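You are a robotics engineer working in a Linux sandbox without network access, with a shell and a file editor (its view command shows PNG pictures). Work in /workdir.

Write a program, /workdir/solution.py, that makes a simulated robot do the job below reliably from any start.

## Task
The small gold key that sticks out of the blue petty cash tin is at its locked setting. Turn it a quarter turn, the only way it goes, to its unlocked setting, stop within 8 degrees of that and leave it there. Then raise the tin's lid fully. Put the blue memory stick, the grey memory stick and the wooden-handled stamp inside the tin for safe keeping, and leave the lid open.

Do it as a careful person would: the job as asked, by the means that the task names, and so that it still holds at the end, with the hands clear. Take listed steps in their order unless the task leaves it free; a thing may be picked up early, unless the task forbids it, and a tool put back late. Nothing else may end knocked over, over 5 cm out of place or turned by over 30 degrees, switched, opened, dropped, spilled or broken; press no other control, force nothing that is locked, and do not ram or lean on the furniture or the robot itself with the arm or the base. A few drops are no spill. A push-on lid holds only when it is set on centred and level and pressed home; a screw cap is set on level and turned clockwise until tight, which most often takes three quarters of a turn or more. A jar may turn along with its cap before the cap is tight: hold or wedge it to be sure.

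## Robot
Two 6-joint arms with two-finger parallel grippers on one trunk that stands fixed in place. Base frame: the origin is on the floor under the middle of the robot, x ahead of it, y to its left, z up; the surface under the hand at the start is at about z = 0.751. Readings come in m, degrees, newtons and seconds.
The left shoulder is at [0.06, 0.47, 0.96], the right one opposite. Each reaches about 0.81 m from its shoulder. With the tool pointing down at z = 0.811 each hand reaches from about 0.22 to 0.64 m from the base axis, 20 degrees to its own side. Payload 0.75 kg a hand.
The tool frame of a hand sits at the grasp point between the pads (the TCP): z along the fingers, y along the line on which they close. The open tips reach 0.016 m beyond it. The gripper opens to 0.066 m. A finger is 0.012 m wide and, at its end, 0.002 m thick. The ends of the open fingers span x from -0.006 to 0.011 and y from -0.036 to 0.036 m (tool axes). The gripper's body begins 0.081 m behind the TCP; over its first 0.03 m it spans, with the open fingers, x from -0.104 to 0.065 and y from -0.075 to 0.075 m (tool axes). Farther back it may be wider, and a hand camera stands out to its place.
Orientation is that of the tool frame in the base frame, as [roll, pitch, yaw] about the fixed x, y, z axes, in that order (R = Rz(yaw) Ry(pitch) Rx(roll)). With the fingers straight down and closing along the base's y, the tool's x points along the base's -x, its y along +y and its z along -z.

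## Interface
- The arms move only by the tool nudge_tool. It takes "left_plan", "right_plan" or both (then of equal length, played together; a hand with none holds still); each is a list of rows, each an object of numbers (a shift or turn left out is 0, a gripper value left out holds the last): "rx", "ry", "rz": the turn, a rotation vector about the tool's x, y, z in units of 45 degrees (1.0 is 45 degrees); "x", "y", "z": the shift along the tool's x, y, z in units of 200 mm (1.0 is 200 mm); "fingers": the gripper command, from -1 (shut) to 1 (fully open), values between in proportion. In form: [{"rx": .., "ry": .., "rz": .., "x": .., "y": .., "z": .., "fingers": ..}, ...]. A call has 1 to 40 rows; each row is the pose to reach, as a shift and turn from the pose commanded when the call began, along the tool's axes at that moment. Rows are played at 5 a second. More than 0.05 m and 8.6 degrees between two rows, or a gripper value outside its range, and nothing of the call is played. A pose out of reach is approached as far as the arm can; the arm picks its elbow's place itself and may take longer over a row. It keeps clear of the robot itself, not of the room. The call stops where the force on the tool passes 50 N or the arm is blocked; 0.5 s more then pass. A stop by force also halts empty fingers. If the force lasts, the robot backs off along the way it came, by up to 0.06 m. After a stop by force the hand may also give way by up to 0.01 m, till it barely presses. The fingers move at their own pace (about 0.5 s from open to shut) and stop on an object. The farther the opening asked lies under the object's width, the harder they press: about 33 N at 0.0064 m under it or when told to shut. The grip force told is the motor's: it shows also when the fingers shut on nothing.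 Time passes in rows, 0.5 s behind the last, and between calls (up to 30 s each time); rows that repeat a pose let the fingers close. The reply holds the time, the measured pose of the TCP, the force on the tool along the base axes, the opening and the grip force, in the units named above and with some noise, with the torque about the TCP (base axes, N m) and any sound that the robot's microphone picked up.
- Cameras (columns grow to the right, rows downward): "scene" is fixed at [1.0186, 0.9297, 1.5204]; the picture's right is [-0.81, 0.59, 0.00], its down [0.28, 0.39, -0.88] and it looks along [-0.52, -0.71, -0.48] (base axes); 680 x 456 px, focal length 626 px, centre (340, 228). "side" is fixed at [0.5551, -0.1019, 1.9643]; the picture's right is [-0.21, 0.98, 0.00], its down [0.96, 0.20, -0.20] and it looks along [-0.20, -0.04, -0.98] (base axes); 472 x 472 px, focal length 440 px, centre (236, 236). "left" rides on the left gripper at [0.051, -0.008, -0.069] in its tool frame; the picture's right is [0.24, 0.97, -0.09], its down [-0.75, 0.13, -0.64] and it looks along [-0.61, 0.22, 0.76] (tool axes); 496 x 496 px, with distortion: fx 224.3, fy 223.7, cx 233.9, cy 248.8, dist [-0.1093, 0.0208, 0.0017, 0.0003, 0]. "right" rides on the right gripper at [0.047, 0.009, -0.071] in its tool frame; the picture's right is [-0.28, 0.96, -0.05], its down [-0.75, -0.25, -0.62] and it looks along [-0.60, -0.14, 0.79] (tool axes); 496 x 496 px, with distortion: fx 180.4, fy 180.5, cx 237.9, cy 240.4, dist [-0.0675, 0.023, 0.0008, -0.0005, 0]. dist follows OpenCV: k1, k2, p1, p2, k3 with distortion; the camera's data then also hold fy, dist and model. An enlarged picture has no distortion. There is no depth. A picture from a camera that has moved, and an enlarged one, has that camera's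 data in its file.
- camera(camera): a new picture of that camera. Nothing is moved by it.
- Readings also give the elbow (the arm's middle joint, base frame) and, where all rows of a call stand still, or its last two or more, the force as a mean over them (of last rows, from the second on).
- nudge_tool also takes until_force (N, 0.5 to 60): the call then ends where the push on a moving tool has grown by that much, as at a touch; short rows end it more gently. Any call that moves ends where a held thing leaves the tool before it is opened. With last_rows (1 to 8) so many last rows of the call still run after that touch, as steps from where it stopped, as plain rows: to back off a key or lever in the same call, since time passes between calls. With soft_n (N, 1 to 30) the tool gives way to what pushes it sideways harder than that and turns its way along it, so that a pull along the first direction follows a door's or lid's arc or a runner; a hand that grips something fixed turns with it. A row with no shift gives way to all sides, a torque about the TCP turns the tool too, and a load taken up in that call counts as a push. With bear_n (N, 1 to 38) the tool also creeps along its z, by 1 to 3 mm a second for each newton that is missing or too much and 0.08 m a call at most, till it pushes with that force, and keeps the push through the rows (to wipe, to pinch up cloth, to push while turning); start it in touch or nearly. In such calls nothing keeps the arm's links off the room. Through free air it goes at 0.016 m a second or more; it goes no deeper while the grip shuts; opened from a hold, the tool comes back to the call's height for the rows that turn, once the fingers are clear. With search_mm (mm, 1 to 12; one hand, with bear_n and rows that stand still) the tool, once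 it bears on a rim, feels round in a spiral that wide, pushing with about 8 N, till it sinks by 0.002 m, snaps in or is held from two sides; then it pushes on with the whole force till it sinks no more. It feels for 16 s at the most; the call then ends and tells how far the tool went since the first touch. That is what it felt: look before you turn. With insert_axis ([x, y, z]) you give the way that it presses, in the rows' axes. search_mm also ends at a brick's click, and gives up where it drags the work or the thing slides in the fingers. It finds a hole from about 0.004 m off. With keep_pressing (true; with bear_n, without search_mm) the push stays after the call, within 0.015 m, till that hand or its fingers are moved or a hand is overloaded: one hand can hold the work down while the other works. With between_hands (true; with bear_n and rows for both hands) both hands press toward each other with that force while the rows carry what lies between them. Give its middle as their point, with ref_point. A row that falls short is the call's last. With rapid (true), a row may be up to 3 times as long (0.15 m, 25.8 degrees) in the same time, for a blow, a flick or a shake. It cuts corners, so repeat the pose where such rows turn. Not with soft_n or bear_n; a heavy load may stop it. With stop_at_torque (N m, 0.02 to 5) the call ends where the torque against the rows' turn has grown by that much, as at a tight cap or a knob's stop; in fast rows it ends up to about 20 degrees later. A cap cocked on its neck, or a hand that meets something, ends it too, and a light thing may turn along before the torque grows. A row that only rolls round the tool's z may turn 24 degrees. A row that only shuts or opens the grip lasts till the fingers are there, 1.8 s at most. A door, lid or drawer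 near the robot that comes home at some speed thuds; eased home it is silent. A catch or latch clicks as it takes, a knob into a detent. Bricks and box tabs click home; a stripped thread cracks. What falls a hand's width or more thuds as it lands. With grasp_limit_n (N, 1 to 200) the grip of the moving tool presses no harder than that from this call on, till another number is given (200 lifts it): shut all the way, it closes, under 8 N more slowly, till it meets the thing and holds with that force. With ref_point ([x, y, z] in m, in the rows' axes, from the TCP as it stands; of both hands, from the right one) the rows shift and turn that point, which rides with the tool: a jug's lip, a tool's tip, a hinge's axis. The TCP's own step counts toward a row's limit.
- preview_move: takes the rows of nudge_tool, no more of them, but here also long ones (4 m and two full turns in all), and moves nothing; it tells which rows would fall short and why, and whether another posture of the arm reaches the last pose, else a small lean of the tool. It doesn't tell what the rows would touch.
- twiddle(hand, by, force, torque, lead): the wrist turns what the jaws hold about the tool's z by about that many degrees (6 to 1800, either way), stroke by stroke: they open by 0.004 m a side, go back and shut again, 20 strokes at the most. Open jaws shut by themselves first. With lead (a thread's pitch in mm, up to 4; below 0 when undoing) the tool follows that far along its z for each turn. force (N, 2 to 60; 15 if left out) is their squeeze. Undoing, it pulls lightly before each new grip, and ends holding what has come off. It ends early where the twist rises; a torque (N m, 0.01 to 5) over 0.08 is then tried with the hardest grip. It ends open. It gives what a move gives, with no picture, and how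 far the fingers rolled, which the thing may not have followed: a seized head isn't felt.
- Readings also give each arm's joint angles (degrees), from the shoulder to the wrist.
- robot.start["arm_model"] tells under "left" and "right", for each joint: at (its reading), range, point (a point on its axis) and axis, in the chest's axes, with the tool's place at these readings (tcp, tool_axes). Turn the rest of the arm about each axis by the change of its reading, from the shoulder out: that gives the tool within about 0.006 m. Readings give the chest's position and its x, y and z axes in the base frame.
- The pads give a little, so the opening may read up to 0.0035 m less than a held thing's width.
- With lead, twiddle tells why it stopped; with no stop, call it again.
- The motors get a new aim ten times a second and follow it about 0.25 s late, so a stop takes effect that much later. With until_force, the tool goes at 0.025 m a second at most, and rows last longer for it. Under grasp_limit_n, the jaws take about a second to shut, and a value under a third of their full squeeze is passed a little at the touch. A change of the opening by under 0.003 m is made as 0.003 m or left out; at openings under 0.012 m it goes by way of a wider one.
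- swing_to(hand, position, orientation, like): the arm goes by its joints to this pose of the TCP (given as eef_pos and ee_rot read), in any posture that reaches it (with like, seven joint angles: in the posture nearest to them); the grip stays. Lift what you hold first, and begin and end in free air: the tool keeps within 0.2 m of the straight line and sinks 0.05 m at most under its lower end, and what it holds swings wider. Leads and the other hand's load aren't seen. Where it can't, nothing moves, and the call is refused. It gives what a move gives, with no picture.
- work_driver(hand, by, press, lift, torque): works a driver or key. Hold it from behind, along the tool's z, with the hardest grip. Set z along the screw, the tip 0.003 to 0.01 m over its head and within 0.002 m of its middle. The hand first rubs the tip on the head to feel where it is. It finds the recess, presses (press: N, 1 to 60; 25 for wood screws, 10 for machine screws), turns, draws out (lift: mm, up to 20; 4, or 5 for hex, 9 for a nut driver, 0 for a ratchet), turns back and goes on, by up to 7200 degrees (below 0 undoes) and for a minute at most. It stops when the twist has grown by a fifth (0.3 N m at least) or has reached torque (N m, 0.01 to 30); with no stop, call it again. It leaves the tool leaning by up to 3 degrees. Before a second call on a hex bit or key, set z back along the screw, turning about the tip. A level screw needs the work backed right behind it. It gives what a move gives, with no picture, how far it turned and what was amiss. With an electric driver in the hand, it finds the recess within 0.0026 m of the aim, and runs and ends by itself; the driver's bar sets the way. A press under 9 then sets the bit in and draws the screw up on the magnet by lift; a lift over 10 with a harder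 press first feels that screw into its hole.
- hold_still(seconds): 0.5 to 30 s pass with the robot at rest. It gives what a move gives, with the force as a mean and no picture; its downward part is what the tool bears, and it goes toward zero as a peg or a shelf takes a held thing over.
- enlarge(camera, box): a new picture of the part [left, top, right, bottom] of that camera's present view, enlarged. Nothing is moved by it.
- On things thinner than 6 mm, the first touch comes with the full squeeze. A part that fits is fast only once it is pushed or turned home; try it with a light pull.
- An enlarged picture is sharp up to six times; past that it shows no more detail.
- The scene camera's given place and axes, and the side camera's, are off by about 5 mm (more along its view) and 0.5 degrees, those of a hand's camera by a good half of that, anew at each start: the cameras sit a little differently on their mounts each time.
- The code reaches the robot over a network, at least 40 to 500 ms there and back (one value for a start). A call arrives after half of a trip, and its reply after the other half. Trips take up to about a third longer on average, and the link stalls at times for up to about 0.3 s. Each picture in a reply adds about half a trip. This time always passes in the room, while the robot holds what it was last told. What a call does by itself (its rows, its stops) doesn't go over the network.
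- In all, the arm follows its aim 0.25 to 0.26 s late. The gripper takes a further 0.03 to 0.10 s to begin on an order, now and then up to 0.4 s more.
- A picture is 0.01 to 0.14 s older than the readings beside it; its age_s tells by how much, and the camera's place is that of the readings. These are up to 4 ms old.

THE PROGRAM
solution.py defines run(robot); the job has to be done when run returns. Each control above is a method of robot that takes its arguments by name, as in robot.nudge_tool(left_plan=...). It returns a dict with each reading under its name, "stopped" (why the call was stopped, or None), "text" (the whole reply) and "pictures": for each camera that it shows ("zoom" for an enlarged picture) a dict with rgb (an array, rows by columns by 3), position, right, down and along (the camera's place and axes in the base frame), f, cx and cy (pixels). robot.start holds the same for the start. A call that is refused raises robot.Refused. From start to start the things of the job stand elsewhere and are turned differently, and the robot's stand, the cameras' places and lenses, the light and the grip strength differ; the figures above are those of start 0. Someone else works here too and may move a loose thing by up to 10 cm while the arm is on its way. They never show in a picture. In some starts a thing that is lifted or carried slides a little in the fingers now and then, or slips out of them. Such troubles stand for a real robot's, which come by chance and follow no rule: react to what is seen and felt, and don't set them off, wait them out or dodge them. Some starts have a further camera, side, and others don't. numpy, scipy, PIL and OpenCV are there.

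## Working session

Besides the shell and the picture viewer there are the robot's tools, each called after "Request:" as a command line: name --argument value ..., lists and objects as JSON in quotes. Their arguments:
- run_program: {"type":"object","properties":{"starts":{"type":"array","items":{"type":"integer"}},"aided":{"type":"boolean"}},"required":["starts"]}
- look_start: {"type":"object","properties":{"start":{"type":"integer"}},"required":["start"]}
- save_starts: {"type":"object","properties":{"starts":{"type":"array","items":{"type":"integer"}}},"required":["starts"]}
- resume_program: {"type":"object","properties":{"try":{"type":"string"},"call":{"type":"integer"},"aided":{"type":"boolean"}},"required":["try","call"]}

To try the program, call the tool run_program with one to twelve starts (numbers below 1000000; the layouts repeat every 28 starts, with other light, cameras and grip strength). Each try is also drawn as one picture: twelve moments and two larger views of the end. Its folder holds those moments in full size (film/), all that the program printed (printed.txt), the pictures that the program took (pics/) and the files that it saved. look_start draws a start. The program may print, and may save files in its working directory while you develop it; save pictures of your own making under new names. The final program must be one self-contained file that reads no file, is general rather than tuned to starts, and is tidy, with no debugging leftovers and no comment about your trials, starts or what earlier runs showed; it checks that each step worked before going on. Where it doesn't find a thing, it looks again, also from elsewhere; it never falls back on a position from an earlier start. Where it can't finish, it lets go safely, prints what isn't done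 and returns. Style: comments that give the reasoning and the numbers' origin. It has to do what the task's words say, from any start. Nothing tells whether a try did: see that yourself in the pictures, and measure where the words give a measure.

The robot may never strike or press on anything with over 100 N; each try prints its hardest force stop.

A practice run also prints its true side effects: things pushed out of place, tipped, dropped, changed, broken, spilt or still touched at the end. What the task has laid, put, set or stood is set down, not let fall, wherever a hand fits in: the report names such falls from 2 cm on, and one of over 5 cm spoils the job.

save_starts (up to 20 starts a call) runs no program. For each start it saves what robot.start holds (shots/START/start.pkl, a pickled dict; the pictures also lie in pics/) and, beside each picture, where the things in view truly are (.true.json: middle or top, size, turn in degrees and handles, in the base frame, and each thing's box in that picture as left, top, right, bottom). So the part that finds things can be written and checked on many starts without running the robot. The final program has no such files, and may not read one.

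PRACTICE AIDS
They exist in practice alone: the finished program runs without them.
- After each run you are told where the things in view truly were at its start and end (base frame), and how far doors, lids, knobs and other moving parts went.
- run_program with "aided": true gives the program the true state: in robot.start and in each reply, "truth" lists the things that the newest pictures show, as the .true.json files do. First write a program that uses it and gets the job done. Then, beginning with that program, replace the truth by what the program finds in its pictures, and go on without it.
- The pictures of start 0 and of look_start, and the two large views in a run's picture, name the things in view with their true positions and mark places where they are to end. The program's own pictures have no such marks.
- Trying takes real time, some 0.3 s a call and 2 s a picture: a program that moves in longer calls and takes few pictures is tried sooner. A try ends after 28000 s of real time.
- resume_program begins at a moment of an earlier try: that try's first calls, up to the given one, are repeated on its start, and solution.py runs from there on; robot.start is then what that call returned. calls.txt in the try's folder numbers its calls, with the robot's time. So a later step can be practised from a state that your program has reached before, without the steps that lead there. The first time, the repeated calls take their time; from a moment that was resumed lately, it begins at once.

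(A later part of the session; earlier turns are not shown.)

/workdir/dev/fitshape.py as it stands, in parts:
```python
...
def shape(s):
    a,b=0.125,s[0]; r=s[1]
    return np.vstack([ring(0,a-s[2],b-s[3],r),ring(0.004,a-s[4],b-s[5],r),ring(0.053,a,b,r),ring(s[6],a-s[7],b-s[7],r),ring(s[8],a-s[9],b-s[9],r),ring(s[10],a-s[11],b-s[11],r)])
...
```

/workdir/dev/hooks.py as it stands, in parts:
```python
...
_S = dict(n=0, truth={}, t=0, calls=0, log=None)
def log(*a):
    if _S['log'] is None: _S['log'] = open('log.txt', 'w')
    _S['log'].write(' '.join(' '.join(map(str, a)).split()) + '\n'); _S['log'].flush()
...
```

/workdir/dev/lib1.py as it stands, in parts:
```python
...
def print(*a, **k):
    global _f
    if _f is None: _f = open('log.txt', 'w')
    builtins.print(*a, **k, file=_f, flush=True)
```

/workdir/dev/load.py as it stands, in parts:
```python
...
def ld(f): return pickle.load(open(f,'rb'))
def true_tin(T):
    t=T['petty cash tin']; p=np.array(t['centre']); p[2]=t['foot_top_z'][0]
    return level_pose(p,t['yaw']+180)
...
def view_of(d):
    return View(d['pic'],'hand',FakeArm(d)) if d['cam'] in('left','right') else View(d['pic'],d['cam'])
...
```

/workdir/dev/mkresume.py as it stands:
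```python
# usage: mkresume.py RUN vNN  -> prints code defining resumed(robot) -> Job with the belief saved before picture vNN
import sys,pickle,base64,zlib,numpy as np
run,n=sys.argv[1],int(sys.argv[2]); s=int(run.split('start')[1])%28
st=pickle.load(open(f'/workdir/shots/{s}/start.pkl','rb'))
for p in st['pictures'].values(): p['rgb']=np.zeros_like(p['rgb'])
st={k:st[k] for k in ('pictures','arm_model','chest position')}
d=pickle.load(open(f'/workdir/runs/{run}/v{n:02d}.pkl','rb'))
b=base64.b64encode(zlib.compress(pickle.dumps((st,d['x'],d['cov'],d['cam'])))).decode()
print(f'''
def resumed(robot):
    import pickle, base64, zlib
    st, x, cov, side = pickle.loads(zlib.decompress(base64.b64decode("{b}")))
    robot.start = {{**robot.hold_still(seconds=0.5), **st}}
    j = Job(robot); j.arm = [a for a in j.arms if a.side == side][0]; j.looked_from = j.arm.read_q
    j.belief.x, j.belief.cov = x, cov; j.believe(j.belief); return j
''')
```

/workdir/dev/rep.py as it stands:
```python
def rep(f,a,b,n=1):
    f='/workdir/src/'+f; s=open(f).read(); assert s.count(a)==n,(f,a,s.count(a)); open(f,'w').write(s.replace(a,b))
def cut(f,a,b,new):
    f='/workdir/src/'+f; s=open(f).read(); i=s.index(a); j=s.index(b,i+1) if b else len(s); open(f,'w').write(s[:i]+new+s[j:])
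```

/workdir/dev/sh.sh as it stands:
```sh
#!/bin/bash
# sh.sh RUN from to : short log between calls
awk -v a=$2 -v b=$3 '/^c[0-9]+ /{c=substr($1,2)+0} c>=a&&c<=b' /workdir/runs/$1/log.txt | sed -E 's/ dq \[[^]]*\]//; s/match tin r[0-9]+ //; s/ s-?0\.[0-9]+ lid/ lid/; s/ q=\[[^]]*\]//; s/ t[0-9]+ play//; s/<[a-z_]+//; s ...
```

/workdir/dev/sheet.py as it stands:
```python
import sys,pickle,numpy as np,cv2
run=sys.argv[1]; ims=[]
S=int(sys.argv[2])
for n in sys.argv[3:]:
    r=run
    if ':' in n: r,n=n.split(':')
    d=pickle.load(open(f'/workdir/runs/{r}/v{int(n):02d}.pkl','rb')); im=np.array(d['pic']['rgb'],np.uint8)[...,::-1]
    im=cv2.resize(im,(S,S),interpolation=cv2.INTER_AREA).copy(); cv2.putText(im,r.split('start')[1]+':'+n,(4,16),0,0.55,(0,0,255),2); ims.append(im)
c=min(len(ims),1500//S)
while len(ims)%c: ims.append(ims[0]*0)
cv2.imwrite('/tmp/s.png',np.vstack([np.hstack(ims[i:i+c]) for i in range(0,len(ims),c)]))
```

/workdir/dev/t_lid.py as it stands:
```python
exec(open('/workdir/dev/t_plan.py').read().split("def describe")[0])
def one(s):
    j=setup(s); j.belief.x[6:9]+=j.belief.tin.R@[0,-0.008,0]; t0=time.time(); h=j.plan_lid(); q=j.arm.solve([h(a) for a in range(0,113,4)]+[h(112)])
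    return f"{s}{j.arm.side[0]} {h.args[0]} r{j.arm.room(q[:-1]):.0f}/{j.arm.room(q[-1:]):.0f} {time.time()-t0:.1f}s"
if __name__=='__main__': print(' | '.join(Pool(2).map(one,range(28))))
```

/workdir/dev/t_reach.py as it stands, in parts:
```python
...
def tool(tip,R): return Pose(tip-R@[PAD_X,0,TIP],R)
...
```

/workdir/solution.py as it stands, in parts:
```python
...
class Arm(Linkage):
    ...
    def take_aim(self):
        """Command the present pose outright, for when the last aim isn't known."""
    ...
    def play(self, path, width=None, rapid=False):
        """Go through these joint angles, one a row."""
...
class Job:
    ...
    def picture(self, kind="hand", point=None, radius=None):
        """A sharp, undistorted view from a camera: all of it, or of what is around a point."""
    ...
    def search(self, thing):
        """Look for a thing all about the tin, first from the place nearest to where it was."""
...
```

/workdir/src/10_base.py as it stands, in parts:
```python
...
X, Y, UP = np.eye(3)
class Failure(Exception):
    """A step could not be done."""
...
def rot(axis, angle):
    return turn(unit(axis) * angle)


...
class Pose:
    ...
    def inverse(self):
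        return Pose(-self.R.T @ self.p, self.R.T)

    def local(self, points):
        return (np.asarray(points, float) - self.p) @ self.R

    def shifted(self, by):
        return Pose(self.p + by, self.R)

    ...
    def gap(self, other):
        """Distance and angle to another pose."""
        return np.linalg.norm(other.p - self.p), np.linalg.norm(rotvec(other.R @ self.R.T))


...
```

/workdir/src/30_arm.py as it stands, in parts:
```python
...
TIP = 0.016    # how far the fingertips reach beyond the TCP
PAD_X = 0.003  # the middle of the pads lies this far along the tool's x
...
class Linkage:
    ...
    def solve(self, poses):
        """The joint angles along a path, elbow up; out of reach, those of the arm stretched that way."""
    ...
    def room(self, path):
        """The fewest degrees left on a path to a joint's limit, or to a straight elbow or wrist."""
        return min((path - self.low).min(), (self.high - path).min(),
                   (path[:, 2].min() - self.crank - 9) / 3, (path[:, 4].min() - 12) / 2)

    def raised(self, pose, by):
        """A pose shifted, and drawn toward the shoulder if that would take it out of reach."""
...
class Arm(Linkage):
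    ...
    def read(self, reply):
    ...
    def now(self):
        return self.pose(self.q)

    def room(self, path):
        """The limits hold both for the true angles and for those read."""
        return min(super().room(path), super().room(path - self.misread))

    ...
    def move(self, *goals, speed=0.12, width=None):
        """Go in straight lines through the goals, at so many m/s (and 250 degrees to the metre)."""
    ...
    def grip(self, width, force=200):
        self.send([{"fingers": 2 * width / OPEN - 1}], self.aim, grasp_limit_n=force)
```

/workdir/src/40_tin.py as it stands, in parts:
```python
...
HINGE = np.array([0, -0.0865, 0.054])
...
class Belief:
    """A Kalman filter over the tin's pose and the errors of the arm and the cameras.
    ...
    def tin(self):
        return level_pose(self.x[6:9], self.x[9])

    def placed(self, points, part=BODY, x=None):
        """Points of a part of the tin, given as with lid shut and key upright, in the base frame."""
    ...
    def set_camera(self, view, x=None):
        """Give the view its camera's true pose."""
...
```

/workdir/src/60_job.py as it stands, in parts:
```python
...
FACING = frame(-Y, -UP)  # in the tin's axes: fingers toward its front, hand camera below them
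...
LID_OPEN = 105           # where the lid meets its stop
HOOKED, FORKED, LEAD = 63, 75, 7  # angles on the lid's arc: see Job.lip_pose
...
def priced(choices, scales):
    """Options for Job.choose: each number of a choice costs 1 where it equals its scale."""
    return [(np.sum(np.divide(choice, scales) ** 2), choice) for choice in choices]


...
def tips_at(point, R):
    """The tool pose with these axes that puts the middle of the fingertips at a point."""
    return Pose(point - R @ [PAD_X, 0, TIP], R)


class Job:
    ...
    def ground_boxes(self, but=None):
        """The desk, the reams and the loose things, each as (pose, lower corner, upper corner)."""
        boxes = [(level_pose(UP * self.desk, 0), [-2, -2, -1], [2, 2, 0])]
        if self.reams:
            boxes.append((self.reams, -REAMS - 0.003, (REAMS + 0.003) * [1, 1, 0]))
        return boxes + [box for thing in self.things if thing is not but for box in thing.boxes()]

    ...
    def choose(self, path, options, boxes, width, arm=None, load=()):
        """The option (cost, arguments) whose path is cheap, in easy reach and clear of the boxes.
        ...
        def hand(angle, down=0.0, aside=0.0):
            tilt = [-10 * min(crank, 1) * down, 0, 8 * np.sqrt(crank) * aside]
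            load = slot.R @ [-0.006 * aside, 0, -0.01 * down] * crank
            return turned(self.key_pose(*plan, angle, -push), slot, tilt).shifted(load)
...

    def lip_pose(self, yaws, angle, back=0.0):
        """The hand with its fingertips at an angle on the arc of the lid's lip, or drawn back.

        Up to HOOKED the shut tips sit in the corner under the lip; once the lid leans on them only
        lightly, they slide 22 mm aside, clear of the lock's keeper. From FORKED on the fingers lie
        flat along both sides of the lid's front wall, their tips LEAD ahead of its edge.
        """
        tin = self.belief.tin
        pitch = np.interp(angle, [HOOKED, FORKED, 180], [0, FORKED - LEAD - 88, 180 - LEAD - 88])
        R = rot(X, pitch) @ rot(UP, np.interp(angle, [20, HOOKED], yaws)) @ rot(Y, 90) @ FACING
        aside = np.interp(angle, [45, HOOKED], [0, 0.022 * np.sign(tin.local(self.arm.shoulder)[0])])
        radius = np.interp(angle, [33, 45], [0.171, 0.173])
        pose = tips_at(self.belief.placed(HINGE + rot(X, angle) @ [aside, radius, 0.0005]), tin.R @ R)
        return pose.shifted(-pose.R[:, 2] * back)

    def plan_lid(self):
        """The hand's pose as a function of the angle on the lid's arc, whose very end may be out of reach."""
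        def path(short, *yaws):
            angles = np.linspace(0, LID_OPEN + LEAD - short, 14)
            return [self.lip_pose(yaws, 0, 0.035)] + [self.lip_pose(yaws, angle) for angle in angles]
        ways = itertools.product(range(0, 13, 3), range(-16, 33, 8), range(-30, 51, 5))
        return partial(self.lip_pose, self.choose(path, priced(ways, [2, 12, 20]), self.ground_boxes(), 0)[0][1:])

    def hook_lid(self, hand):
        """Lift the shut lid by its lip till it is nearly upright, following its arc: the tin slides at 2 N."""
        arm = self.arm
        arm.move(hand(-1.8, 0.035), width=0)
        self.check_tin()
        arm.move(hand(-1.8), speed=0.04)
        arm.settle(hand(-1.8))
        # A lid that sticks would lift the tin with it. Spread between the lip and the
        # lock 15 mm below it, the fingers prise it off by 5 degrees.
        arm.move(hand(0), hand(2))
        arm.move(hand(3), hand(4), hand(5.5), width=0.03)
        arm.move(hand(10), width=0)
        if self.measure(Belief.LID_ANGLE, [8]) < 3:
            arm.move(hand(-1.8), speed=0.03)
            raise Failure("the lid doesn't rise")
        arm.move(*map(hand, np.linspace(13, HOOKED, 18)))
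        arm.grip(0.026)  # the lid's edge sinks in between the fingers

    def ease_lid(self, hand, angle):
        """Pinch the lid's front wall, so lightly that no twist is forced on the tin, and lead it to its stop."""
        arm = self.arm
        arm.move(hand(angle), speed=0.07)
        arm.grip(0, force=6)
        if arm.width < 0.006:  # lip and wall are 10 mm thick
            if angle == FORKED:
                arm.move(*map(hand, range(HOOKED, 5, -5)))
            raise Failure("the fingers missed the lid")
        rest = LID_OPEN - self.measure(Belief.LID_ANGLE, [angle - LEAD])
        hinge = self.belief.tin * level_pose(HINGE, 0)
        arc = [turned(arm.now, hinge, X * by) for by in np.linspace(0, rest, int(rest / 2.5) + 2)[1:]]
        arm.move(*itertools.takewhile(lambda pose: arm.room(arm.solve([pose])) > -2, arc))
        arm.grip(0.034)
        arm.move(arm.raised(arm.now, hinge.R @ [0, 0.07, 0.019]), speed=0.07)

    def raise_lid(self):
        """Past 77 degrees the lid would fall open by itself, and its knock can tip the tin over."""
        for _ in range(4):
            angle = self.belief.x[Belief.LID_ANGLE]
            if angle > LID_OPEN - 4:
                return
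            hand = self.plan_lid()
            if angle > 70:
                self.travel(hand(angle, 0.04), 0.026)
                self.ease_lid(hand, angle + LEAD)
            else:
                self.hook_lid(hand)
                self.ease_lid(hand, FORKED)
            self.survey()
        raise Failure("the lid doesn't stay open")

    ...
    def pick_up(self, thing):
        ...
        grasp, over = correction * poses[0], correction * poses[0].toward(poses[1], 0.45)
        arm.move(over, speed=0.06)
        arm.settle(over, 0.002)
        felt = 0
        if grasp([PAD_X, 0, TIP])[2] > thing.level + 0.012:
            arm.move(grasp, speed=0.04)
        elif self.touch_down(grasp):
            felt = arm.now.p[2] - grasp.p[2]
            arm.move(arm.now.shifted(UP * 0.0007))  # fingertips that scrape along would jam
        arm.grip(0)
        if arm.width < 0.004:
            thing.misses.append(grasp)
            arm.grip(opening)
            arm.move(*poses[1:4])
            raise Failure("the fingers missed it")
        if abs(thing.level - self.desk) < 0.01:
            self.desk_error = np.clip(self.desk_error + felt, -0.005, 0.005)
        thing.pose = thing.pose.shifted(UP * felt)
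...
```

View /tmp/s.png

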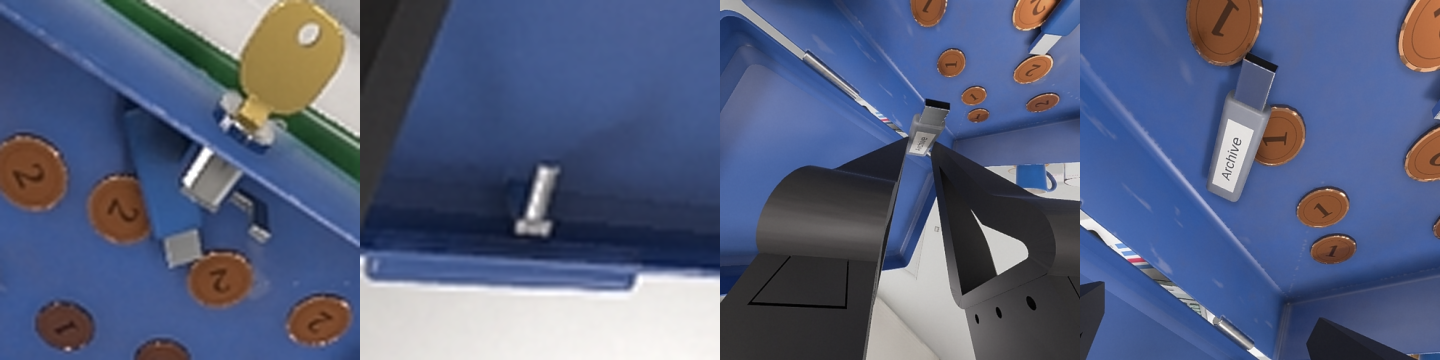

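```bash
cd /workdir && cat > /tmp/t.py <<'E'
exec(open('/workdir/dev/load.py').read())
np.set_printoptions(precision=4,suppress=True,linewidth=200)
for run,a,b in (('043_start60',10,11),('043_start59',9,10)):
    d0=ld(f'runs/{run}/v{a:02d}.pkl'); d=ld(f'runs/{run}/v{b:02d}.pkl'); B=Belief(); B.x=d['x']; v=B.set_camera(view_of(d))
    t0=true_tin(d0['truth']); tool=B.tin.inverse()*v.tool
    print(run,'tips',tool([PAD_X,0,TIP]),'z',tool.R[:,2])
    for n in ('petty cash tin lid','petty cash tin','petty cash tin lock'):
        T=d['truth'][n]; print('  ',n,{k:(t0.local(x) if k in('centre','pivot') else x) for k,x in T.items() if k in('centre','pivot','now','tilt','foot_top_z','handles','axis')})
E
python /tmp/t.py; awk '/n=18 p/&&/hook_lid/{c++} c>=3' runs/043_start60/log.txt | head -9 | cut -c1-210; python - <<'E'
import cv2,numpy as np
a=[cv2.imread(f'/workdir/runs/043_start60/film/{n}.png') for n in ('05_64s','08_112s')]; print(a[0].shape); h,w=a[0].shape[:2]
cv2.imwrite('/tmp/s.png',np.hstack([cv2.resize(x[int(.3*h):int(.8*h),int(.27*w):int(.62*w)],None,fx=2.4,fy=2.4,interpolation=cv2.INTER_CUBIC) for x in a]))
E
```

```text
043_start60 tips [-0.024  -0.0435  0.208 ] z [-0.1785 -0.9327  0.3133]
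   petty cash tin lid {'centre': array([-0.0049, -0.0983,  0.15  ]), 'handles': [[0.572, 0.104, 1.056]], 'axis': [0.75, 0.67, 0.0], 'pivot': array([-0.0071, -0.1386,  0.068 ]), 'now': 54.2}
   petty cash tin {'centre': array([-0.0028, -0.0552,  0.034 ]), 'tilt': 5, 'foot_top_z': [0.852, 0.919]}
   petty cash tin lock {'centre': array([0.0035, 0.0177, 0.033 ]), 'axis': [-0.66, 0.74, -0.08], 'pivot': array([0.0014, 0.0141, 0.034 ]), 'now': 90.0}
043_start59 tips [-0.0222 -0.0427  0.2209] z [ 0.1714 -0.9229  0.3447]
   petty cash tin lid {'centre': array([-0.0008, -0.0742,  0.145 ]), 'handles': [[0.48, -0.044, 1.065]], 'axis': [1.0, -0.09, 0.0], 'pivot': array([-0.0009, -0.0873,  0.055 ]), 'now': 67.8}
   petty cash tin {'centre': array([ 0.0011, -0.0009,  0.027 ]), 'tilt': 0, 'foot_top_z': [0.848, 0.901]}
   petty cash tin lock {'centre': array([0.004 , 0.0725, 0.033 ]), 'axis': [0.09, 1.0, 0.0], 'pivot': array([0.0022, 0.0693, 0.033 ]), 'now': 90.0}
c55 t105 play hook_lid<raise_lid n=18 p=[0.469 0.144 1.058] err=[-0.1 0.5 -0.8] 0.3d q=[ 27. 10. 119. 134. 49. -56.] F=[-13. 9. -0.] w=0.0 gf=24.1 tw=-0.07
c56 grip (0.026,) w=0.0263 gf=0.3 p=[0.4688 0.1418 1.0584] F=[-8. 6. 2.]
c57 t109 play ease_lid<raise_lid n=6 p=[0.488 0.114 1.052] err=[ -1.8 -1. -14.1] 1.7d q=[ 30. 24. 112. 150. 70. -70.] F=[-15. 9. 0.] w=0.027 gf=2.7 tw=0.11
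c58 grip (0,) w=0.0091 gf=18.2 p=[0.4883 0.1137 1.0528] F=[-14. 9. 0.]
c59 PIC v15 hand measure<ease_lid
match tin r32 q=0.67 tin [0.492 0.142 0.849] 33.1 s0.007 lid 67.8 key 99.5 tip [-18.3 -34.3 214.2] innov [5. 8.8 5.6] dq [-2.1 -0.7 0.1 3.6 1. -1.3] TRUE [0.514, 0.101] 0.852 33.0 tilt5 lid 53.1 lock 90.0 k0
c60 t117 play ease_lid<raise_lid n=15 p=[0.549 0.031 1.082] err=[ 0.4 3.5 14.2] 1.6d q=[35. 26. 76. 76. 24. 7.] F=[-13. 13. 5.] w=0.0091 gf=17.6 tw=-0.14
c61 grip (0.034,) w=0.032 gf=0.0 p=[0.5492 0.03 1.0918] F=[-8. 10. 9.]
c62 t120 play ease_lid<raise_lid n=6 p=[0.514 0.086 1.095] err=[ 2.8 -2.5 -15.6] 1.4d q=[32. 14. 92. 82. 27. -1.] F=[ 20. -15. -6.] w=0.0346 gf=2.4 tw=0.09
(400, 640, 3)
```

View /tmp/s.png

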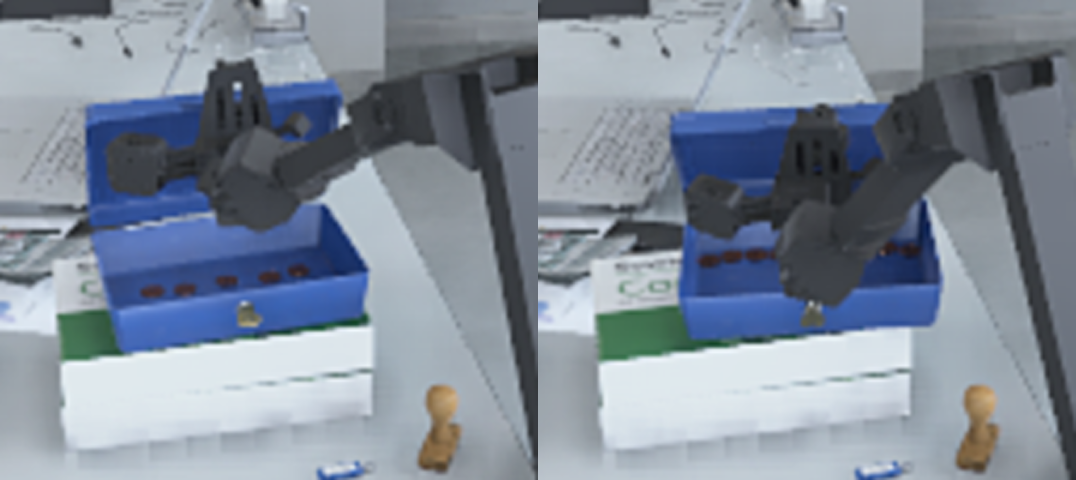

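```bash
cd /workdir && cat > /tmp/e.py <<'E'
exec(open('/workdir/dev/rep.py').read())
cut('60_job.py','    def lip_pose(','    def hook_lid(','''    def lip_pose(self, yaws, angle, back=0.0):
        """The hand with its fingertips at an angle on the arc of the lid's lip, or drawn back.

        Up to HOOKED the shut tips sit in the corner under the lip; once the lid leans on them only
        lightly, they slide 25 mm aside, and the hand slants the same way, clear of the lock's keeper.
        From FORKED on the fingers lie flat along both sides of the lid's wall, LEAD beyond its edge.
        """
        pitch = np.interp(angle, [HOOKED, FORKED, 180], [0, FORKED - LEAD - 88, 180 - LEAD - 88])
        R = rot(X, pitch) @ rot(UP, np.interp(angle, [20, HOOKED], yaws)) @ rot(Y, 90) @ FACING
        aside = np.interp(angle, [45, HOOKED], [0, -0.025 * np.sign(yaws[1])])
        radius = np.interp(angle, [33, 45], [0.171, 0.173])
        pose = tips_at(self.belief.placed(HINGE + rot(X, angle) @ [aside, radius, 0.0005]), self.belief.tin.R @ R)
        return pose.shifted(-pose.R[:, 2] * back)

    def plan_lid(self):
        """The hand's pose as a function of the angle on the lid's arc, whose very end may be out of reach."""
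        def path(short, *yaws):
            angles = np.linspace(0, LID_OPEN + LEAD - short, 14)
            return [self.lip_pose(yaws, 0, 0.035)] + [self.lip_pose(yaws, angle) for angle in angles]
        ways = itertools.product(range(0, 13, 3), range(-16, 33, 8), (-30, -20, -10, *range(10, 51, 5)))
        return partial(self.lip_pose, self.choose(path, priced(ways, [2, 12, 20]), self.ground_boxes(), 0)[0][1:])

''')
cut('60_job.py','    def ease_lid(','    def raise_lid(','''    def ease_lid(self, hand, angle):
        """Pinch the lid's front wall, so lightly that no twist is forced on the tin, and lead it to its stop."""
        arm = self.arm
        arm.move(hand(angle), speed=0.07)
        if arm.now.gap(hand(angle))[0] < 0.008:  # a snagged hand bears the tin and sags twice as far
            arm.grip(0, force=6)
        if not 0.006 < arm.width < 0.02:  # lip and wall are 10 mm thick
            if angle == FORKED:
                arm.move(*map(hand, range(HOOKED, 15, -5)))
            raise Failure("the fingers didn't get hold of the lid")
        arc = map(hand, np.linspace(angle, LID_OPEN + LEAD, 16)[1:])
        arm.move(*itertools.takewhile(lambda pose: arm.room(arm.solve([pose])) > -2, arc))
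        arm.grip(0.034)
        arm.move(arm.raised(arm.now, -0.07 * arm.now.R[:, 2]), speed=0.07)

''')
E
python /tmp/e.py; OMP_NUM_THREADS=1 python dev/t_lid.py; grep -n "grasp grey" runs/043_start59/log.txt | head -1; dev/sh.sh 043_start59 64 100 | grep -v "settle\|PIC\|spot stamp" | cut -c1-170
```

```text
0l (0, 15) r2/2 0.2s | 1l (0, 15) r-3/-3 0.2s | 2l (0, 10) r4/4 0.0s | 3l (0, 10) r5/5 0.0s | 4l (0, -10) r6/6 0.0s | 5l (0, 10) r14/14 0.0s | 6l (0, 10) r4/4 0.1s | 7l (0, 10) r7/8 0.0s | 8l (0, 15) r6/6 0.1s | 9l (0, 10) r6/7 0.0s | 10l (0, 20) r-2/-2 0.2s | 11l (0, 15) r6/6 0.1s | 12l (0, -10) r15/15 0.0s | 13l (0, 10) r3/3 0.1s | 14l (0, 15) r4/4 0.1s | 15l (0, 15) r4/6 0.1s | 16l (0, 10) r8/8 0.0s | 17l (0, 15) r0/0 0.2s | 18r (16, 10) r10/25 0.1s | 19l (0, 10) r8/8 0.0s | 20l (0, 10) r6/6 0.0s | 21l (0, 10) r7/7 0.0s | 22l (0, 10) r8/8 0.0s | 23l (0, 10) r8/8 0.0s | 24l (0, 10) r6/6 0.0s | 25l (0, 15) r-3/-3 0.4s | 26l (0, 10) r4/4 0.0s | 27r (0, -10) r16/16 0.0s
97:grasp grey cost 14.4 open 0.034 [0.676 0.168 0.756] z[ 0.64 -0.09 -0.77] y[0.14 0.99 0. ]
spot blue False sc [] TRUE [ 0.482 -0.017 0.857] z0 0.852 yaw -141.0 tilt 88
c65 travel n=8 p=[0.471 0.08 1.002] err=[-0.2 -0.6 -1.5] 0.3d F=[-16. 13. -10.] w=0.0659
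q=0.72 tin [ 0.487 -0.01 0.844] -5.1 lid 105.3 key 100.3 tip [-24.5 89.3 142.6] innov [-0.9 1. 0.4] TRUE [0.483, -0.018] 0.848 -5.0 tilt0 lid 105.0 lock 90.0 k-1
spot blue True [ 0.488 -0.01 0.852] z0 0.848 yaw -50 up 1.0 sc [0.97] TRUE [ 0.482 -0.017 0.857] z0 0.852 yaw -141.0 tilt 88
grasp grey cost 14.4 open 0.034 [0.676 0.168 0.756] z[ 0.64 -0.09 -0.77] y[0.14 0.99 0. ]
c67 travel n=18 p=[0.677 0.166 0.858] err=[ 1.9 -2.5 1.8] 0.6d F=[ 7. -4. 6.] w=0.0659
spot grey True [0.673 0.17 0.748] z0 0.744 yaw 173 up 1.0 sc [0.98, 0.58] TRUE [0.671 0.159 0.748] z0 0.744 yaw 83.0 tilt 90
grasp grey cost 0.4 open 0.034 [0.671 0.17 0.762] z[ 0.57 -0.07 -0.82] y[0.12 0.99 0. ]
c69 pick_up n=5 p=[0.672 0.17 0.796] err=[ 1.3 -0. -0.1] 0.2d F=[ 7. -5. 4.] w=0.0339
spot grey True [0.672 0.168 0.748] z0 0.744 yaw 173 up 1.0 sc [0.91] TRUE [0.671 0.159 0.748] z0 0.744 yaw 83.0 tilt 90
c71 pick_up n=2 p=[0.67 0.169 0.775] err=[-0.3 0.3 -2.5] 0.2d F=[-15. 9. 5.] w=0.0339
c73 touch_down n=2 p=[0.671 0.169 0.767] err=[1.3 0.5 0.9] 0.4d F=[ 7. -4. 5.] w=0.0339
c74 touch_down n=1 p=[0.672 0.167 0.766] err=[ 1.6 -1.3 2.2] 0.7d F=[-9. 4. 5.] w=0.0339
c75 touch_down n=1 p=[0.67 0.169 0.762] err=[0.3 0.3 1.1] 0.1d F=[-27. 15. 6.] w=0.0339
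c76 touch_down n=1 p=[0.671 0.168 0.762] err=[ 1. -0.8 4.1] 0.4d F=[-10. 5. 8.] w=0.0339
c77 pick_up n=1 p=[0.67 0.169 0.762] err=[-1. 1.4 -0.8] 0.7d F=[-3. 3. -8.] w=0.0339
c78 grip (0,) w=0.0 p=[0.6713 0.167 0.765 ] F=[ 31. -18. -10.]
c79 grip (0.034,) w=0.0339 p=[0.6715 0.1671 0.7651] F=[ 20. -11. -8.]
c80 pick_up n=6 p=[0.671 0.17 0.861] err=[ 0.5 0.5 -0.9] 0.4d F=[-4. 3. -8.] w=0.0339
FAILURE Failure the fingers missed it
choose look_from (-20, 10, 0.06) 4.3
c81 travel n=19 p=[0.603 0.238 1.003] err=[ 0.8 -0.9 -0.4] 0.3d F=[ 3. -2. 0.] w=0.0659
q=0.83 tin [ 0.487 -0.01 0.843] -5.3 lid 105.3 key 100.1 tip [ 95.9 254.4 144.1] innov [ 1. 2.2 -0.1] TRUE [0.483, -0.018] 0.848 -5.0 tilt0 lid 105.0 lock 90.0 k-1
spot grey True [0.633 0.124 0.748] z0 0.744 yaw 173 up 1.0 sc [0.92] TRUE [0.628 0.112 0.748] z0 0.744 yaw 84.0 tilt 90
grasp grey cost 3.9 open 0.034 [0.631 0.129 0.765] z[ 0.44 -0.3 -0.85] y[ 0.24 0.95 -0.21]
c83 travel n=17 p=[0.631 0.129 0.865] err=[-0.3 0.4 -0. ] 0.3d F=[ 7. -4. 5.] w=0.0659
spot grey True [0.633 0.124 0.748] z0 0.744 yaw 174 up 1.0 sc [0.99] TRUE [0.628 0.112 0.748] z0 0.744 yaw 84.0 tilt 90
grasp grey cost 4.2 open 0.034 [0.629 0.129 0.765] z[ 0.52 -0.29 -0.8 ] y[ 0.22 0.95 -0.21]
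c85 pick_up n=5 p=[0.629 0.132 0.8 ] err=[-0.2 2.9 -0. ] 0.2d F=[-2. 1. 5.] w=0.0339
spot grey True [0.631 0.123 0.748] z0 0.744 yaw 176 up 1.0 sc [0.85] TRUE [0.628 0.112 0.748] z0 0.744 yaw 84.0 tilt 90
c87 pick_up n=2 p=[0.627 0.128 0.781] err=[-0.1 -0.4 0.4] 0.3d F=[-20. 12. 6.] w=0.0339
c88 touch_down n=2 p=[0.627 0.127 0.771] err=[-0.2 -0.6 1.1] 0.4d F=[-20. 13. 6.] w=0.0339
c89 touch_down n=1 p=[0.627 0.127 0.767] err=[ 0.2 -0.8 0. ] 0.3d F=[-21. 12. 5.] w=0.0339
c90 touch_down n=1 p=[0.627 0.127 0.764] err=[-0.3 -0.6 0.6] 0.3d F=[-24. 14. 9.] w=0.0339
c91 touch_down n=1 p=[0.627 0.127 0.764] err=[ 0.3 -1. 3.6] 0.2d F=[-24. 15. 11.] w=0.0342
c92 pick_up n=1 p=[0.627 0.127 0.766] err=[-0.4 0.3 0.8] 0.1d F=[ 23. -15. -9.] w=0.0339
c93 grip (0,) w=0.0 p=[0.6281 0.1266 0.772 ] F=[ 20. -13. -6.]
c94 grip (0.034,) w=0.0339 p=[0.6282 0.1268 0.772 ] F=[16. -9. -7.]
c95 pick_up n=6 p=[0.63 0.129 0.864] err=[ 0.9 -0.2 -0.8] 0.4d F=[-2. 2. -8.] w=0.0339
FAILURE Failure the fingers missed it
choose look_from (-20, 10, 0.06) 4.3
c96 travel n=18 p=[0.603 0.238 1.002] err=[-0.9 -0.8 -1.8] 0.4d F=[-20. 4. -9.] w=0.0659
q=0.82 tin [ 0.487 -0.01 0.843] -5.3 lid 105.2 key 99.9 tip [ 93.1 252.2 142.3] innov [ 0.2 0. -0.5] TRUE [0.483, -0.018] 0.848 -5.0 tilt0 lid 105.0 lock 90.0 k-1
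spot grey True [0.634 0.104 0.748] z0 0.744 yaw -171 up 1.0 sc [0.89] TRUE [0.629 0.092 0.748] z0 0.744 yaw 99.0 tilt 90
grasp grey cost 95.9 open 0.066 [0.633 0.113 0.761] z[ 0.11 -0.7 -0.71] y[0.99 0.15 0. ]
FAILURE Failure the hand can't get at it
choose look_from (-20, 10, 0.06) 4.3
c98 travel n=3 p=[0.604 0.239 1.003] err=[ 0. 0.6 -0.9] 0.2d F=[ 8. -3. 1.] w=0.0659
q=0.81 tin [ 0.487 -0.01 0.843] -5.3 lid 105.2 key 99.8 tip [ 93.9 253.6 143.9] innov [0.2 0. 0.1] TRUE [0.483, -0.018] 0.848 -5.0 tilt0 lid 105.0 lock 90.0 k-1
spot grey True [0.634 0.104 0.748] z0 0.744 yaw -172 up 1.0 sc [0.91] TRUE [0.629 0.092 0.748] z0 0.744 yaw 99.0 tilt 90
grasp grey cost 117.7 open 0.066 [0.633 0.113 0.761] z[ 0.09 -0.7 -0.71] y[0.99 0.13 0. ]
FAILURE Failure the hand can't get at it
choose look_from (-20, 10, 0.06) 4.3
c100 travel n=3 p=[0.604 0.24 1.001] err=[ 0.4 1. -2.5] 0.1d F=[27. -7. 8.] w=0.0659
```

```bash
cd /workdir && grep -B3 -A1 "grip (0,)" runs/022_start22/log.txt | grep -A3 "touch_down" | sed -E 's/ q=\[[^]]*\]//; s/ t[0-9]+ play//; s/<[a-z_]+//' | cut -c1-140 | head -12; python - <<'E'
import re,glob,numpy as np
o=[]
for f in sorted(glob.glob('/workdir/runs/0[2-4]*/log.txt')):
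    L=open(f).read().split('\n')
    for i,l in enumerate(L):
        if 'grip (0,)' in l and 'pick_up<' in L[i-1] and 'touch_down' in L[i-2]:
            z=[float(re.search(r' p=\[([^]]*)\]',x)[1].split()[2]) for x in L[i-2:i+1]]
            o.append(f"{f[23:-8]}:{1000*(z[1]-z[0]):.0f}/{1000*(z[2]-z[0]):.0f}/w{1000*float(re.search(r'w=(\S+)',l)[1]):.0f}")
print(' '.join(o))
E
python dev/mkresume.py 043_start59 18 > /tmp/res.py; grep -n "PIC v1[6-9]\|PIC v2[0-2]" runs/043_start59/log.txt; cat > dev/e16.py <<'E'
def run(robot):
    j = resumed(robot); arm = j.arm
    def show(tag):
        j.picture(); t = _S['truth'].get('archive memory stick'); print(tag, arm.now.p.round(4), arm.width, t['centre'], t['yaw'], _S['t'])
    show('start')
    arm.take_aim(); show('neutral')
    arm.grip(0); show('shut')
E
cat src/*.py /tmp/res.py dev/e16.py dev/hooks.py > solution.py
```

```text
c38 touch_down n=1 p=[0.388 0.147 0.766] err=[0.3 0.7 0.7] 0.3d F=[-5. 9. 10.] w=0.0338 gf=0.0
c39 touch_down n=1 p=[0.388 0.147 0.766] err=[0.6 0.3 3.4] 0.6d F=[-12. 9. 18.] w=0.0347 gf=3.9
!! nudge_tool stopped in row 1 (left hand): the force on the tool passed its limit at 62 N (the readings are from after the stop); the comma
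c40 grip (0,) w=0.0245 gf=0.1 p=[0.3887 0.1479 0.7662] F=[ 1. -2. -1.]
c41 pick_up n=11 p=[0.387 0.151 0.955] err=[0.4 4.6 7. ] 1.6d F=[ 0. 2. -9.] w=0.0248 gf=0.1
--
c60 touch_down n=3 p=[0.388 0.155 0.783] err=[2. 3.6 9.4] 1.3d F=[-6. 9. 7.] w=0.0338 gf=0.1
c61 grip (0,) w=0.0 gf=25.8 p=[0.3871 0.1541 0.782 ] F=[-6. 9. 8.]
c62 grip (0.034,) w=0.0341 gf=0.2 p=[0.3872 0.1541 0.782 ] F=[ 2. -0. 0.]
--
--
c74 touch_down n=3 p=[0.386 0.154 0.786] err=[2.6 2.5 9.7] 1.4d F=[-6. 7. 7.] w=0.0341 gf=0.0
10:1/1/w17 10:2/3/w17 13:0/-0/w17 13:0/0/w17 17:1/1/w53 17:1/1/w17 22:1/0/w17 22:0/-0/w17 1000:1/2/w17 1000:1/1/w17 1004:1/1/w17 1004:1/2/w17 10:1/2/w17 10:0/0/w17 17:0/1/w17 17:0/0/w17 61:1/1/w17 61:0/0/w0 61:0/-0/w0 61:1/0/w0 61:1/0/w0 61:1/1/w0 74:1/1/w17 74:0/-0/w17 25:0/2/w17 25:0/1/w17 59:1/1/w17 59:0/3/w0 59:2/8/w0 61:1/1/w17 61:0/1/w17 74:1/1/w17 74:1/1/w17
94:c66 PIC v16 hand search<put_away
99:c68 PIC v17 hand glance<pick_up
104:c70 PIC v18 hand glance<pick_up
120:c82 PIC v19 hand search<put_away
125:c84 PIC v20 hand glance<pick_up
130:c86 PIC v21 hand glance<pick_up
145:c97 PIC v22 hand search<put_away
```

Request:
resume_program --try "043_start59" --call 76 --aided true

```text
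start 59: the program ran to its end; ended at 130 s after 6 calls; force stops 0; side effects: none; picture: runs/044_start59/film.png
truly, at the start (base frame, m): petty cash tin lock middle [0.49, 0.058, 0.883], turned to 0.0 degrees (shut 0.0, open 90.0); petty cash tin lid middle [0.483, -0.013, 0.925], turned to -0.0 degrees (shut 0.0, open 105.0); backup memory stick middle [0.396, 0.155, 0.748], turned 82.0 degrees; archive memory stick middle [0.671, 0.159, 0.748], turned 83.0 degrees; petty cash tin middle [0.483, -0.015, 0.875], turned 175.0 degrees; paid stamp middle [0.282, 0.218, 0.783], turned 108.0 degrees; petty cash key middle [0.49, 0.076, 0.881], turned 175.0 degrees; laptop lid middle [0.463, -0.632, 0.87], turned to 116.3 degrees (shut 0.0, open 116.0)
truly, at the end (base frame, m): petty cash tin lock middle [0.491, 0.055, 0.881], turned to 90.0 degrees (shut 0.0, open 90.0); petty cash tin lid middle [0.471, -0.148, 0.983], turned to 105.0 degrees (shut 0.0, open 105.0); backup memory stick middle [0.482, -0.017, 0.857], turned -141.0 degrees; cash box top [0.483, -0.018, 0.852], turned 175.0 degrees; archive memory stick middle [0.628, 0.112, 0.748], turned 84.0 degrees; petty cash tin middle [0.483, -0.018, 0.875], turned 175.0 degrees; paid stamp middle [0.282, 0.218, 0.783], turned 108.0 degrees; water bottle middle [0.808, 0.222, 0.851], turned 83.0 degrees; pen pot middle [0.781, 0.021, 0.791], turned -45.0 degrees; petty cash key middle [0.491, 0.072, 0.881], turned 123.0 degrees; lid middle [0.808, 0.222, 0.954], turned 83.0 degrees; water glass middle [0.918, 0.128, 0.787], turned 129.0 degrees; coin middle [0.552, -0.051, 0.853], turned 50.0 degrees; coin middle [0.52, -0.044, 0.853], turned 97.0 degrees; ream of paper middle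 [0.493, -0.047, 0.77], turned 178.0 degrees; ream of paper middle [0.493, -0.047, 0.822], turned -180.0 degrees
truly, parts that move: petty cash tin lock turns from 0 (shut) to 90 (open) degrees: 0 at the start, 0 to 90 on the way, 90 at the end; petty cash tin lid turns from 0 (shut) to 105 (open) degrees: -0 at the start, -0 to 105 on the way, 105 at the end; laptop lid turns from 0 (shut) to 116 (open) degrees: 116.3 at the start, 116.3 to 116.3 on the way, 116.3 at the end
start [0.6712 0.1677 0.7616] 0.0339 [0.628, 0.112, 0.748] 84.0 126.8
neutral [0.6721 0.168  0.7628] 0.0339 [0.628, 0.112, 0.748] 84.0 128.3
shut [0.6716 0.1676 0.7623] 0.0 [0.628, 0.112, 0.748] 84.0 129.9
```

```bash
cd /workdir && python dev/mkresume.py 043_start59 21 > /tmp/res.py; cat > dev/e16.py <<'E'
def run(robot):
    j = resumed(robot); arm = j.arm
    def show(tag):
        j.picture(); t = _S['truth'].get('archive memory stick'); print(tag, arm.now.p.round(4), arm.width, t['centre'], t['yaw'], t['tilt'], _S['t'])
    show('start')
    arm.take_aim(); show('neutral')
    arm.grip(0); show('shut')
    arm.move(arm.now.shifted(UP*.03)); show('up')
E
cat src/*.py /tmp/res.py dev/e16.py dev/hooks.py > solution.py
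```

```text
(no output)
```

Request:
resume_program --try "043_start59" --call 91 --aided true

```text
start 59: the program ran to its end; ended at 156 s after 8 calls; force stops 0; side effects: archive stick is still touched; picture: runs/045_start59/film.png
truly, at the start (base frame, m): petty cash tin lock middle [0.49, 0.058, 0.883], turned to 0.0 degrees (shut 0.0, open 90.0); petty cash tin lid middle [0.483, -0.013, 0.925], turned to -0.0 degrees (shut 0.0, open 105.0); backup memory stick middle [0.396, 0.155, 0.748], turned 82.0 degrees; archive memory stick middle [0.671, 0.159, 0.748], turned 83.0 degrees; petty cash tin middle [0.483, -0.015, 0.875], turned 175.0 degrees; paid stamp middle [0.282, 0.218, 0.783], turned 108.0 degrees; petty cash key middle [0.49, 0.076, 0.881], turned 175.0 degrees; laptop lid middle [0.463, -0.632, 0.87], turned to 116.3 degrees (shut 0.0, open 116.0)
truly, at the end (base frame, m): petty cash tin lock middle [0.491, 0.055, 0.881], turned to 90.0 degrees (shut 0.0, open 90.0); petty cash tin lid middle [0.471, -0.148, 0.983], turned to 105.0 degrees (shut 0.0, open 105.0); backup memory stick middle [0.482, -0.017, 0.857], turned -141.0 degrees; cash box top [0.483, -0.018, 0.852], turned 175.0 degrees; archive memory stick middle [0.627, 0.114, 0.777], turned 84.0 degrees; petty cash tin middle [0.483, -0.018, 0.875], turned 175.0 degrees; paid stamp middle [0.282, 0.218, 0.783], turned 108.0 degrees; coin middle [0.565, 0.005, 0.853], turned 175.0 degrees; petty cash key middle [0.491, 0.072, 0.881], turned 123.0 degrees; coin middle [0.521, 0.004, 0.853], turned -138.0 degrees; pen pot middle [0.781, 0.021, 0.791], turned -45.0 degrees; coin middle [0.477, 0.013, 0.853], turned -91.0 degrees; coin middle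 [0.552, -0.051, 0.853], turned 50.0 degrees; coin middle [0.52, -0.044, 0.853], turned 97.0 degrees; ream of paper middle [0.493, -0.047, 0.822], turned -180.0 degrees; ream of paper middle [0.493, -0.047, 0.77], turned 178.0 degrees
truly, parts that move: petty cash tin lock turns from 0 (shut) to 90 (open) degrees: 0 at the start, 0 to 90 on the way, 90 at the end; petty cash tin lid turns from 0 (shut) to 105 (open) degrees: -0 at the start, -0 to 105 on the way, 105 at the end; laptop lid turns from 0 (shut) to 116 (open) degrees: 116.3 at the start, 116.3 to 116.3 on the way, 116.3 at the end
start [0.6273 0.1267 0.7643] 0.0342 [0.628, 0.112, 0.748] 84.0 90 151.2
neutral [0.6278 0.1263 0.7649] 0.0339 [0.628, 0.112, 0.748] 84.0 90 152.6
shut [0.6283 0.1269 0.7649] 0.017 [0.628, 0.113, 0.748] 84.0 90 154.2
up [0.6277 0.1277 0.7938] 0.017 [0.627, 0.114, 0.777] 84.0 90 155.8
```

```bash
cd /workdir && python dev/sheet.py 045_start59 370 1 2 3 4
```

```text
(no output)
```

View /tmp/s.png

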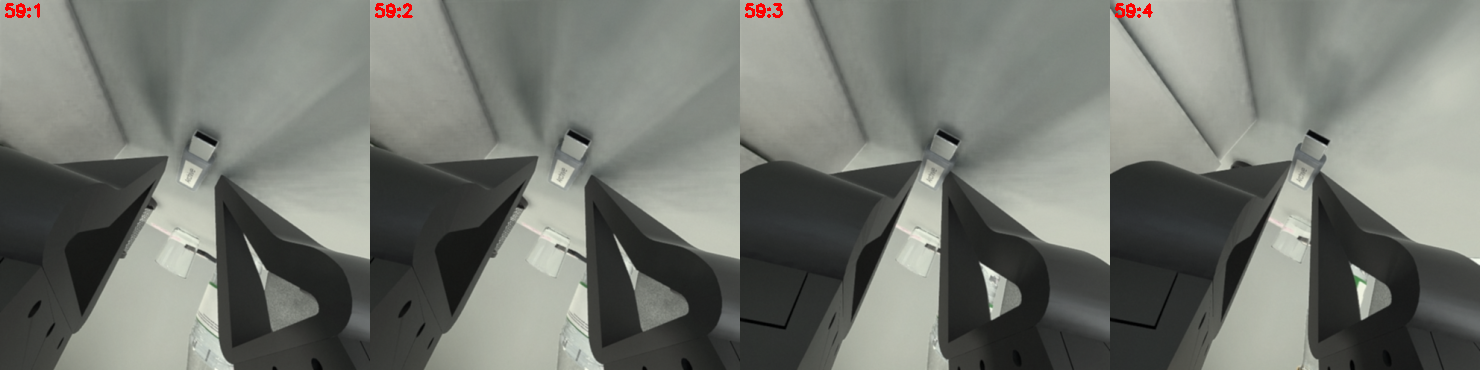

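```bash
cd /workdir && cat > /tmp/e.py <<'E'
exec(open('/workdir/dev/rep.py').read())
rep('60_job.py','''            arm.move(arm.now.shifted(UP * 0.0007))  # fingertips that scrape along would jam
''','''            arm.play([arm.q])  # stop pressing: fingertips that scrape along would jam
''')
E
python /tmp/e.py; python dev/mkresume.py 043_start25 16 > /tmp/res.py; cat > dev/e16.py <<'E'
def run(robot):
    j = resumed(robot); arm = j.arm
    def show(tag):
        j.picture('hand', arm.now([PAD_X,0,TIP]), 0.035); t = _S['truth'].get('backup memory stick'); print(tag, arm.now.p.round(4), arm.width, t['centre'], t['yaw'], t['tilt'], t['foot_top_z'], _S['t'])
    show('start')
    robot.hold_still(seconds=4); show('later')
    j.picture('side', arm.now([PAD_X,0,TIP]), 0.05); j.picture('scene', arm.now([PAD_X,0,TIP]), 0.05)
E
cat src/*.py /tmp/res.py dev/e16.py dev/hooks.py > solution.py
```

```text
(no output)
```

Request:
resume_program --try "043_start25" --call 63 --aided true

```text
start 25: the program ran to its end; ended at 114 s after 6 calls; force stops 0; side effects: backup stick is still touched; picture: runs/046_start25/film.png
truly, at the start (base frame, m): petty cash tin lock middle [0.493, 0.027, 0.885], turned to 0.0 degrees (shut 0.0, open 90.0); petty cash tin lid middle [0.496, -0.044, 0.927], turned to -0.0 degrees (shut 0.0, open 105.0); backup memory stick middle [0.401, 0.114, 0.75], turned 93.0 degrees; archive memory stick middle [0.637, 0.134, 0.75], turned 95.0 degrees; petty cash tin middle [0.497, -0.047, 0.877], turned -177.0 degrees; paid stamp middle [0.291, 0.227, 0.785], turned -4.0 degrees; petty cash key middle [0.492, 0.044, 0.883], turned -177.0 degrees; laptop lid middle [0.509, -0.653, 0.872], turned to 116.3 degrees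 (shut 0.0, open 116.0)
truly, at the end (base frame, m): petty cash tin lock middle [0.494, 0.027, 0.883], turned to 90.0 degrees (shut 0.0, open 90.0); petty cash tin lid middle [0.499, -0.177, 0.985], turned to 105.0 degrees (shut 0.0, open 105.0); backup memory stick middle [0.402, 0.114, 0.932], turned 94.0 degrees; cash box top [0.495, -0.047, 0.854], turned -178.0 degrees; archive memory stick middle [0.637, 0.134, 0.75], turned 95.0 degrees; petty cash tin middle [0.495, -0.047, 0.877], turned -178.0 degrees; paid stamp middle [0.291, 0.227, 0.785], turned -4.0 degrees; petty cash key middle [0.492, 0.044, 0.883], turned 7.0 degrees; coin middle [0.448, -0.07, 0.856], turned -162.0 degrees; coin middle [0.416, -0.076, 0.856], turned -115.0 degrees; coin middle [0.492, -0.073, 0.856], turned 151.0 degrees; ream of paper middle [0.489, -0.068, 0.824], turned -175.0 degrees; coin middle [0.536, -0.067, 0.856], turned 104.0 degrees; coin middle [0.568, -0.071, 0.856], turned 57.0 degrees; ream of paper middle [0.489, -0.068, 0.772], turned -177.0 degrees; laptop lid middle [0.509, -0.653, 0.872], turned to 116.3 degrees (shut 0.0, open 116.0)
truly, parts that move: petty cash tin lock turns from 0 (shut) to 90 (open) degrees: 0 at the start, 0 to 90 on the way, 90 at the end; petty cash tin lid turns from 0 (shut) to 105 (open) degrees: -0 at the start, -0 to 105 on the way, 105 at the end; laptop lid turns from 0 (shut) to 116 (open) degrees: 116.3 at the start, 116.3 to 116.3 on the way, 116.3 at the end; calculator divide key slides from 0 (shut) to 2 (open) mm: -0 at the start, -0 to -0 on the way, -0 at the end; calculator power-off key slides from 0 (shut) to 2 (open) mm: -0 at the start, -0 to -0 on the way, -0 at the end; calculator times key slides from 0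 (shut) to 2 (open) mm: -0 at the start, -0 to -0 on the way, -0 at the end
start [0.4096 0.1097 0.9508] 0.0168 [0.402, 0.114, 0.932] 94.0 90 [0.926, 0.937] 109.1
later [0.4096 0.1097 0.9508] 0.0168 [0.402, 0.114, 0.932] 94.0 90 [0.926, 0.937] 113.9
```

```bash
cd /workdir && python dev/sheet.py 046_start25 370 1 2 3 4
```

```text
(no output)
```

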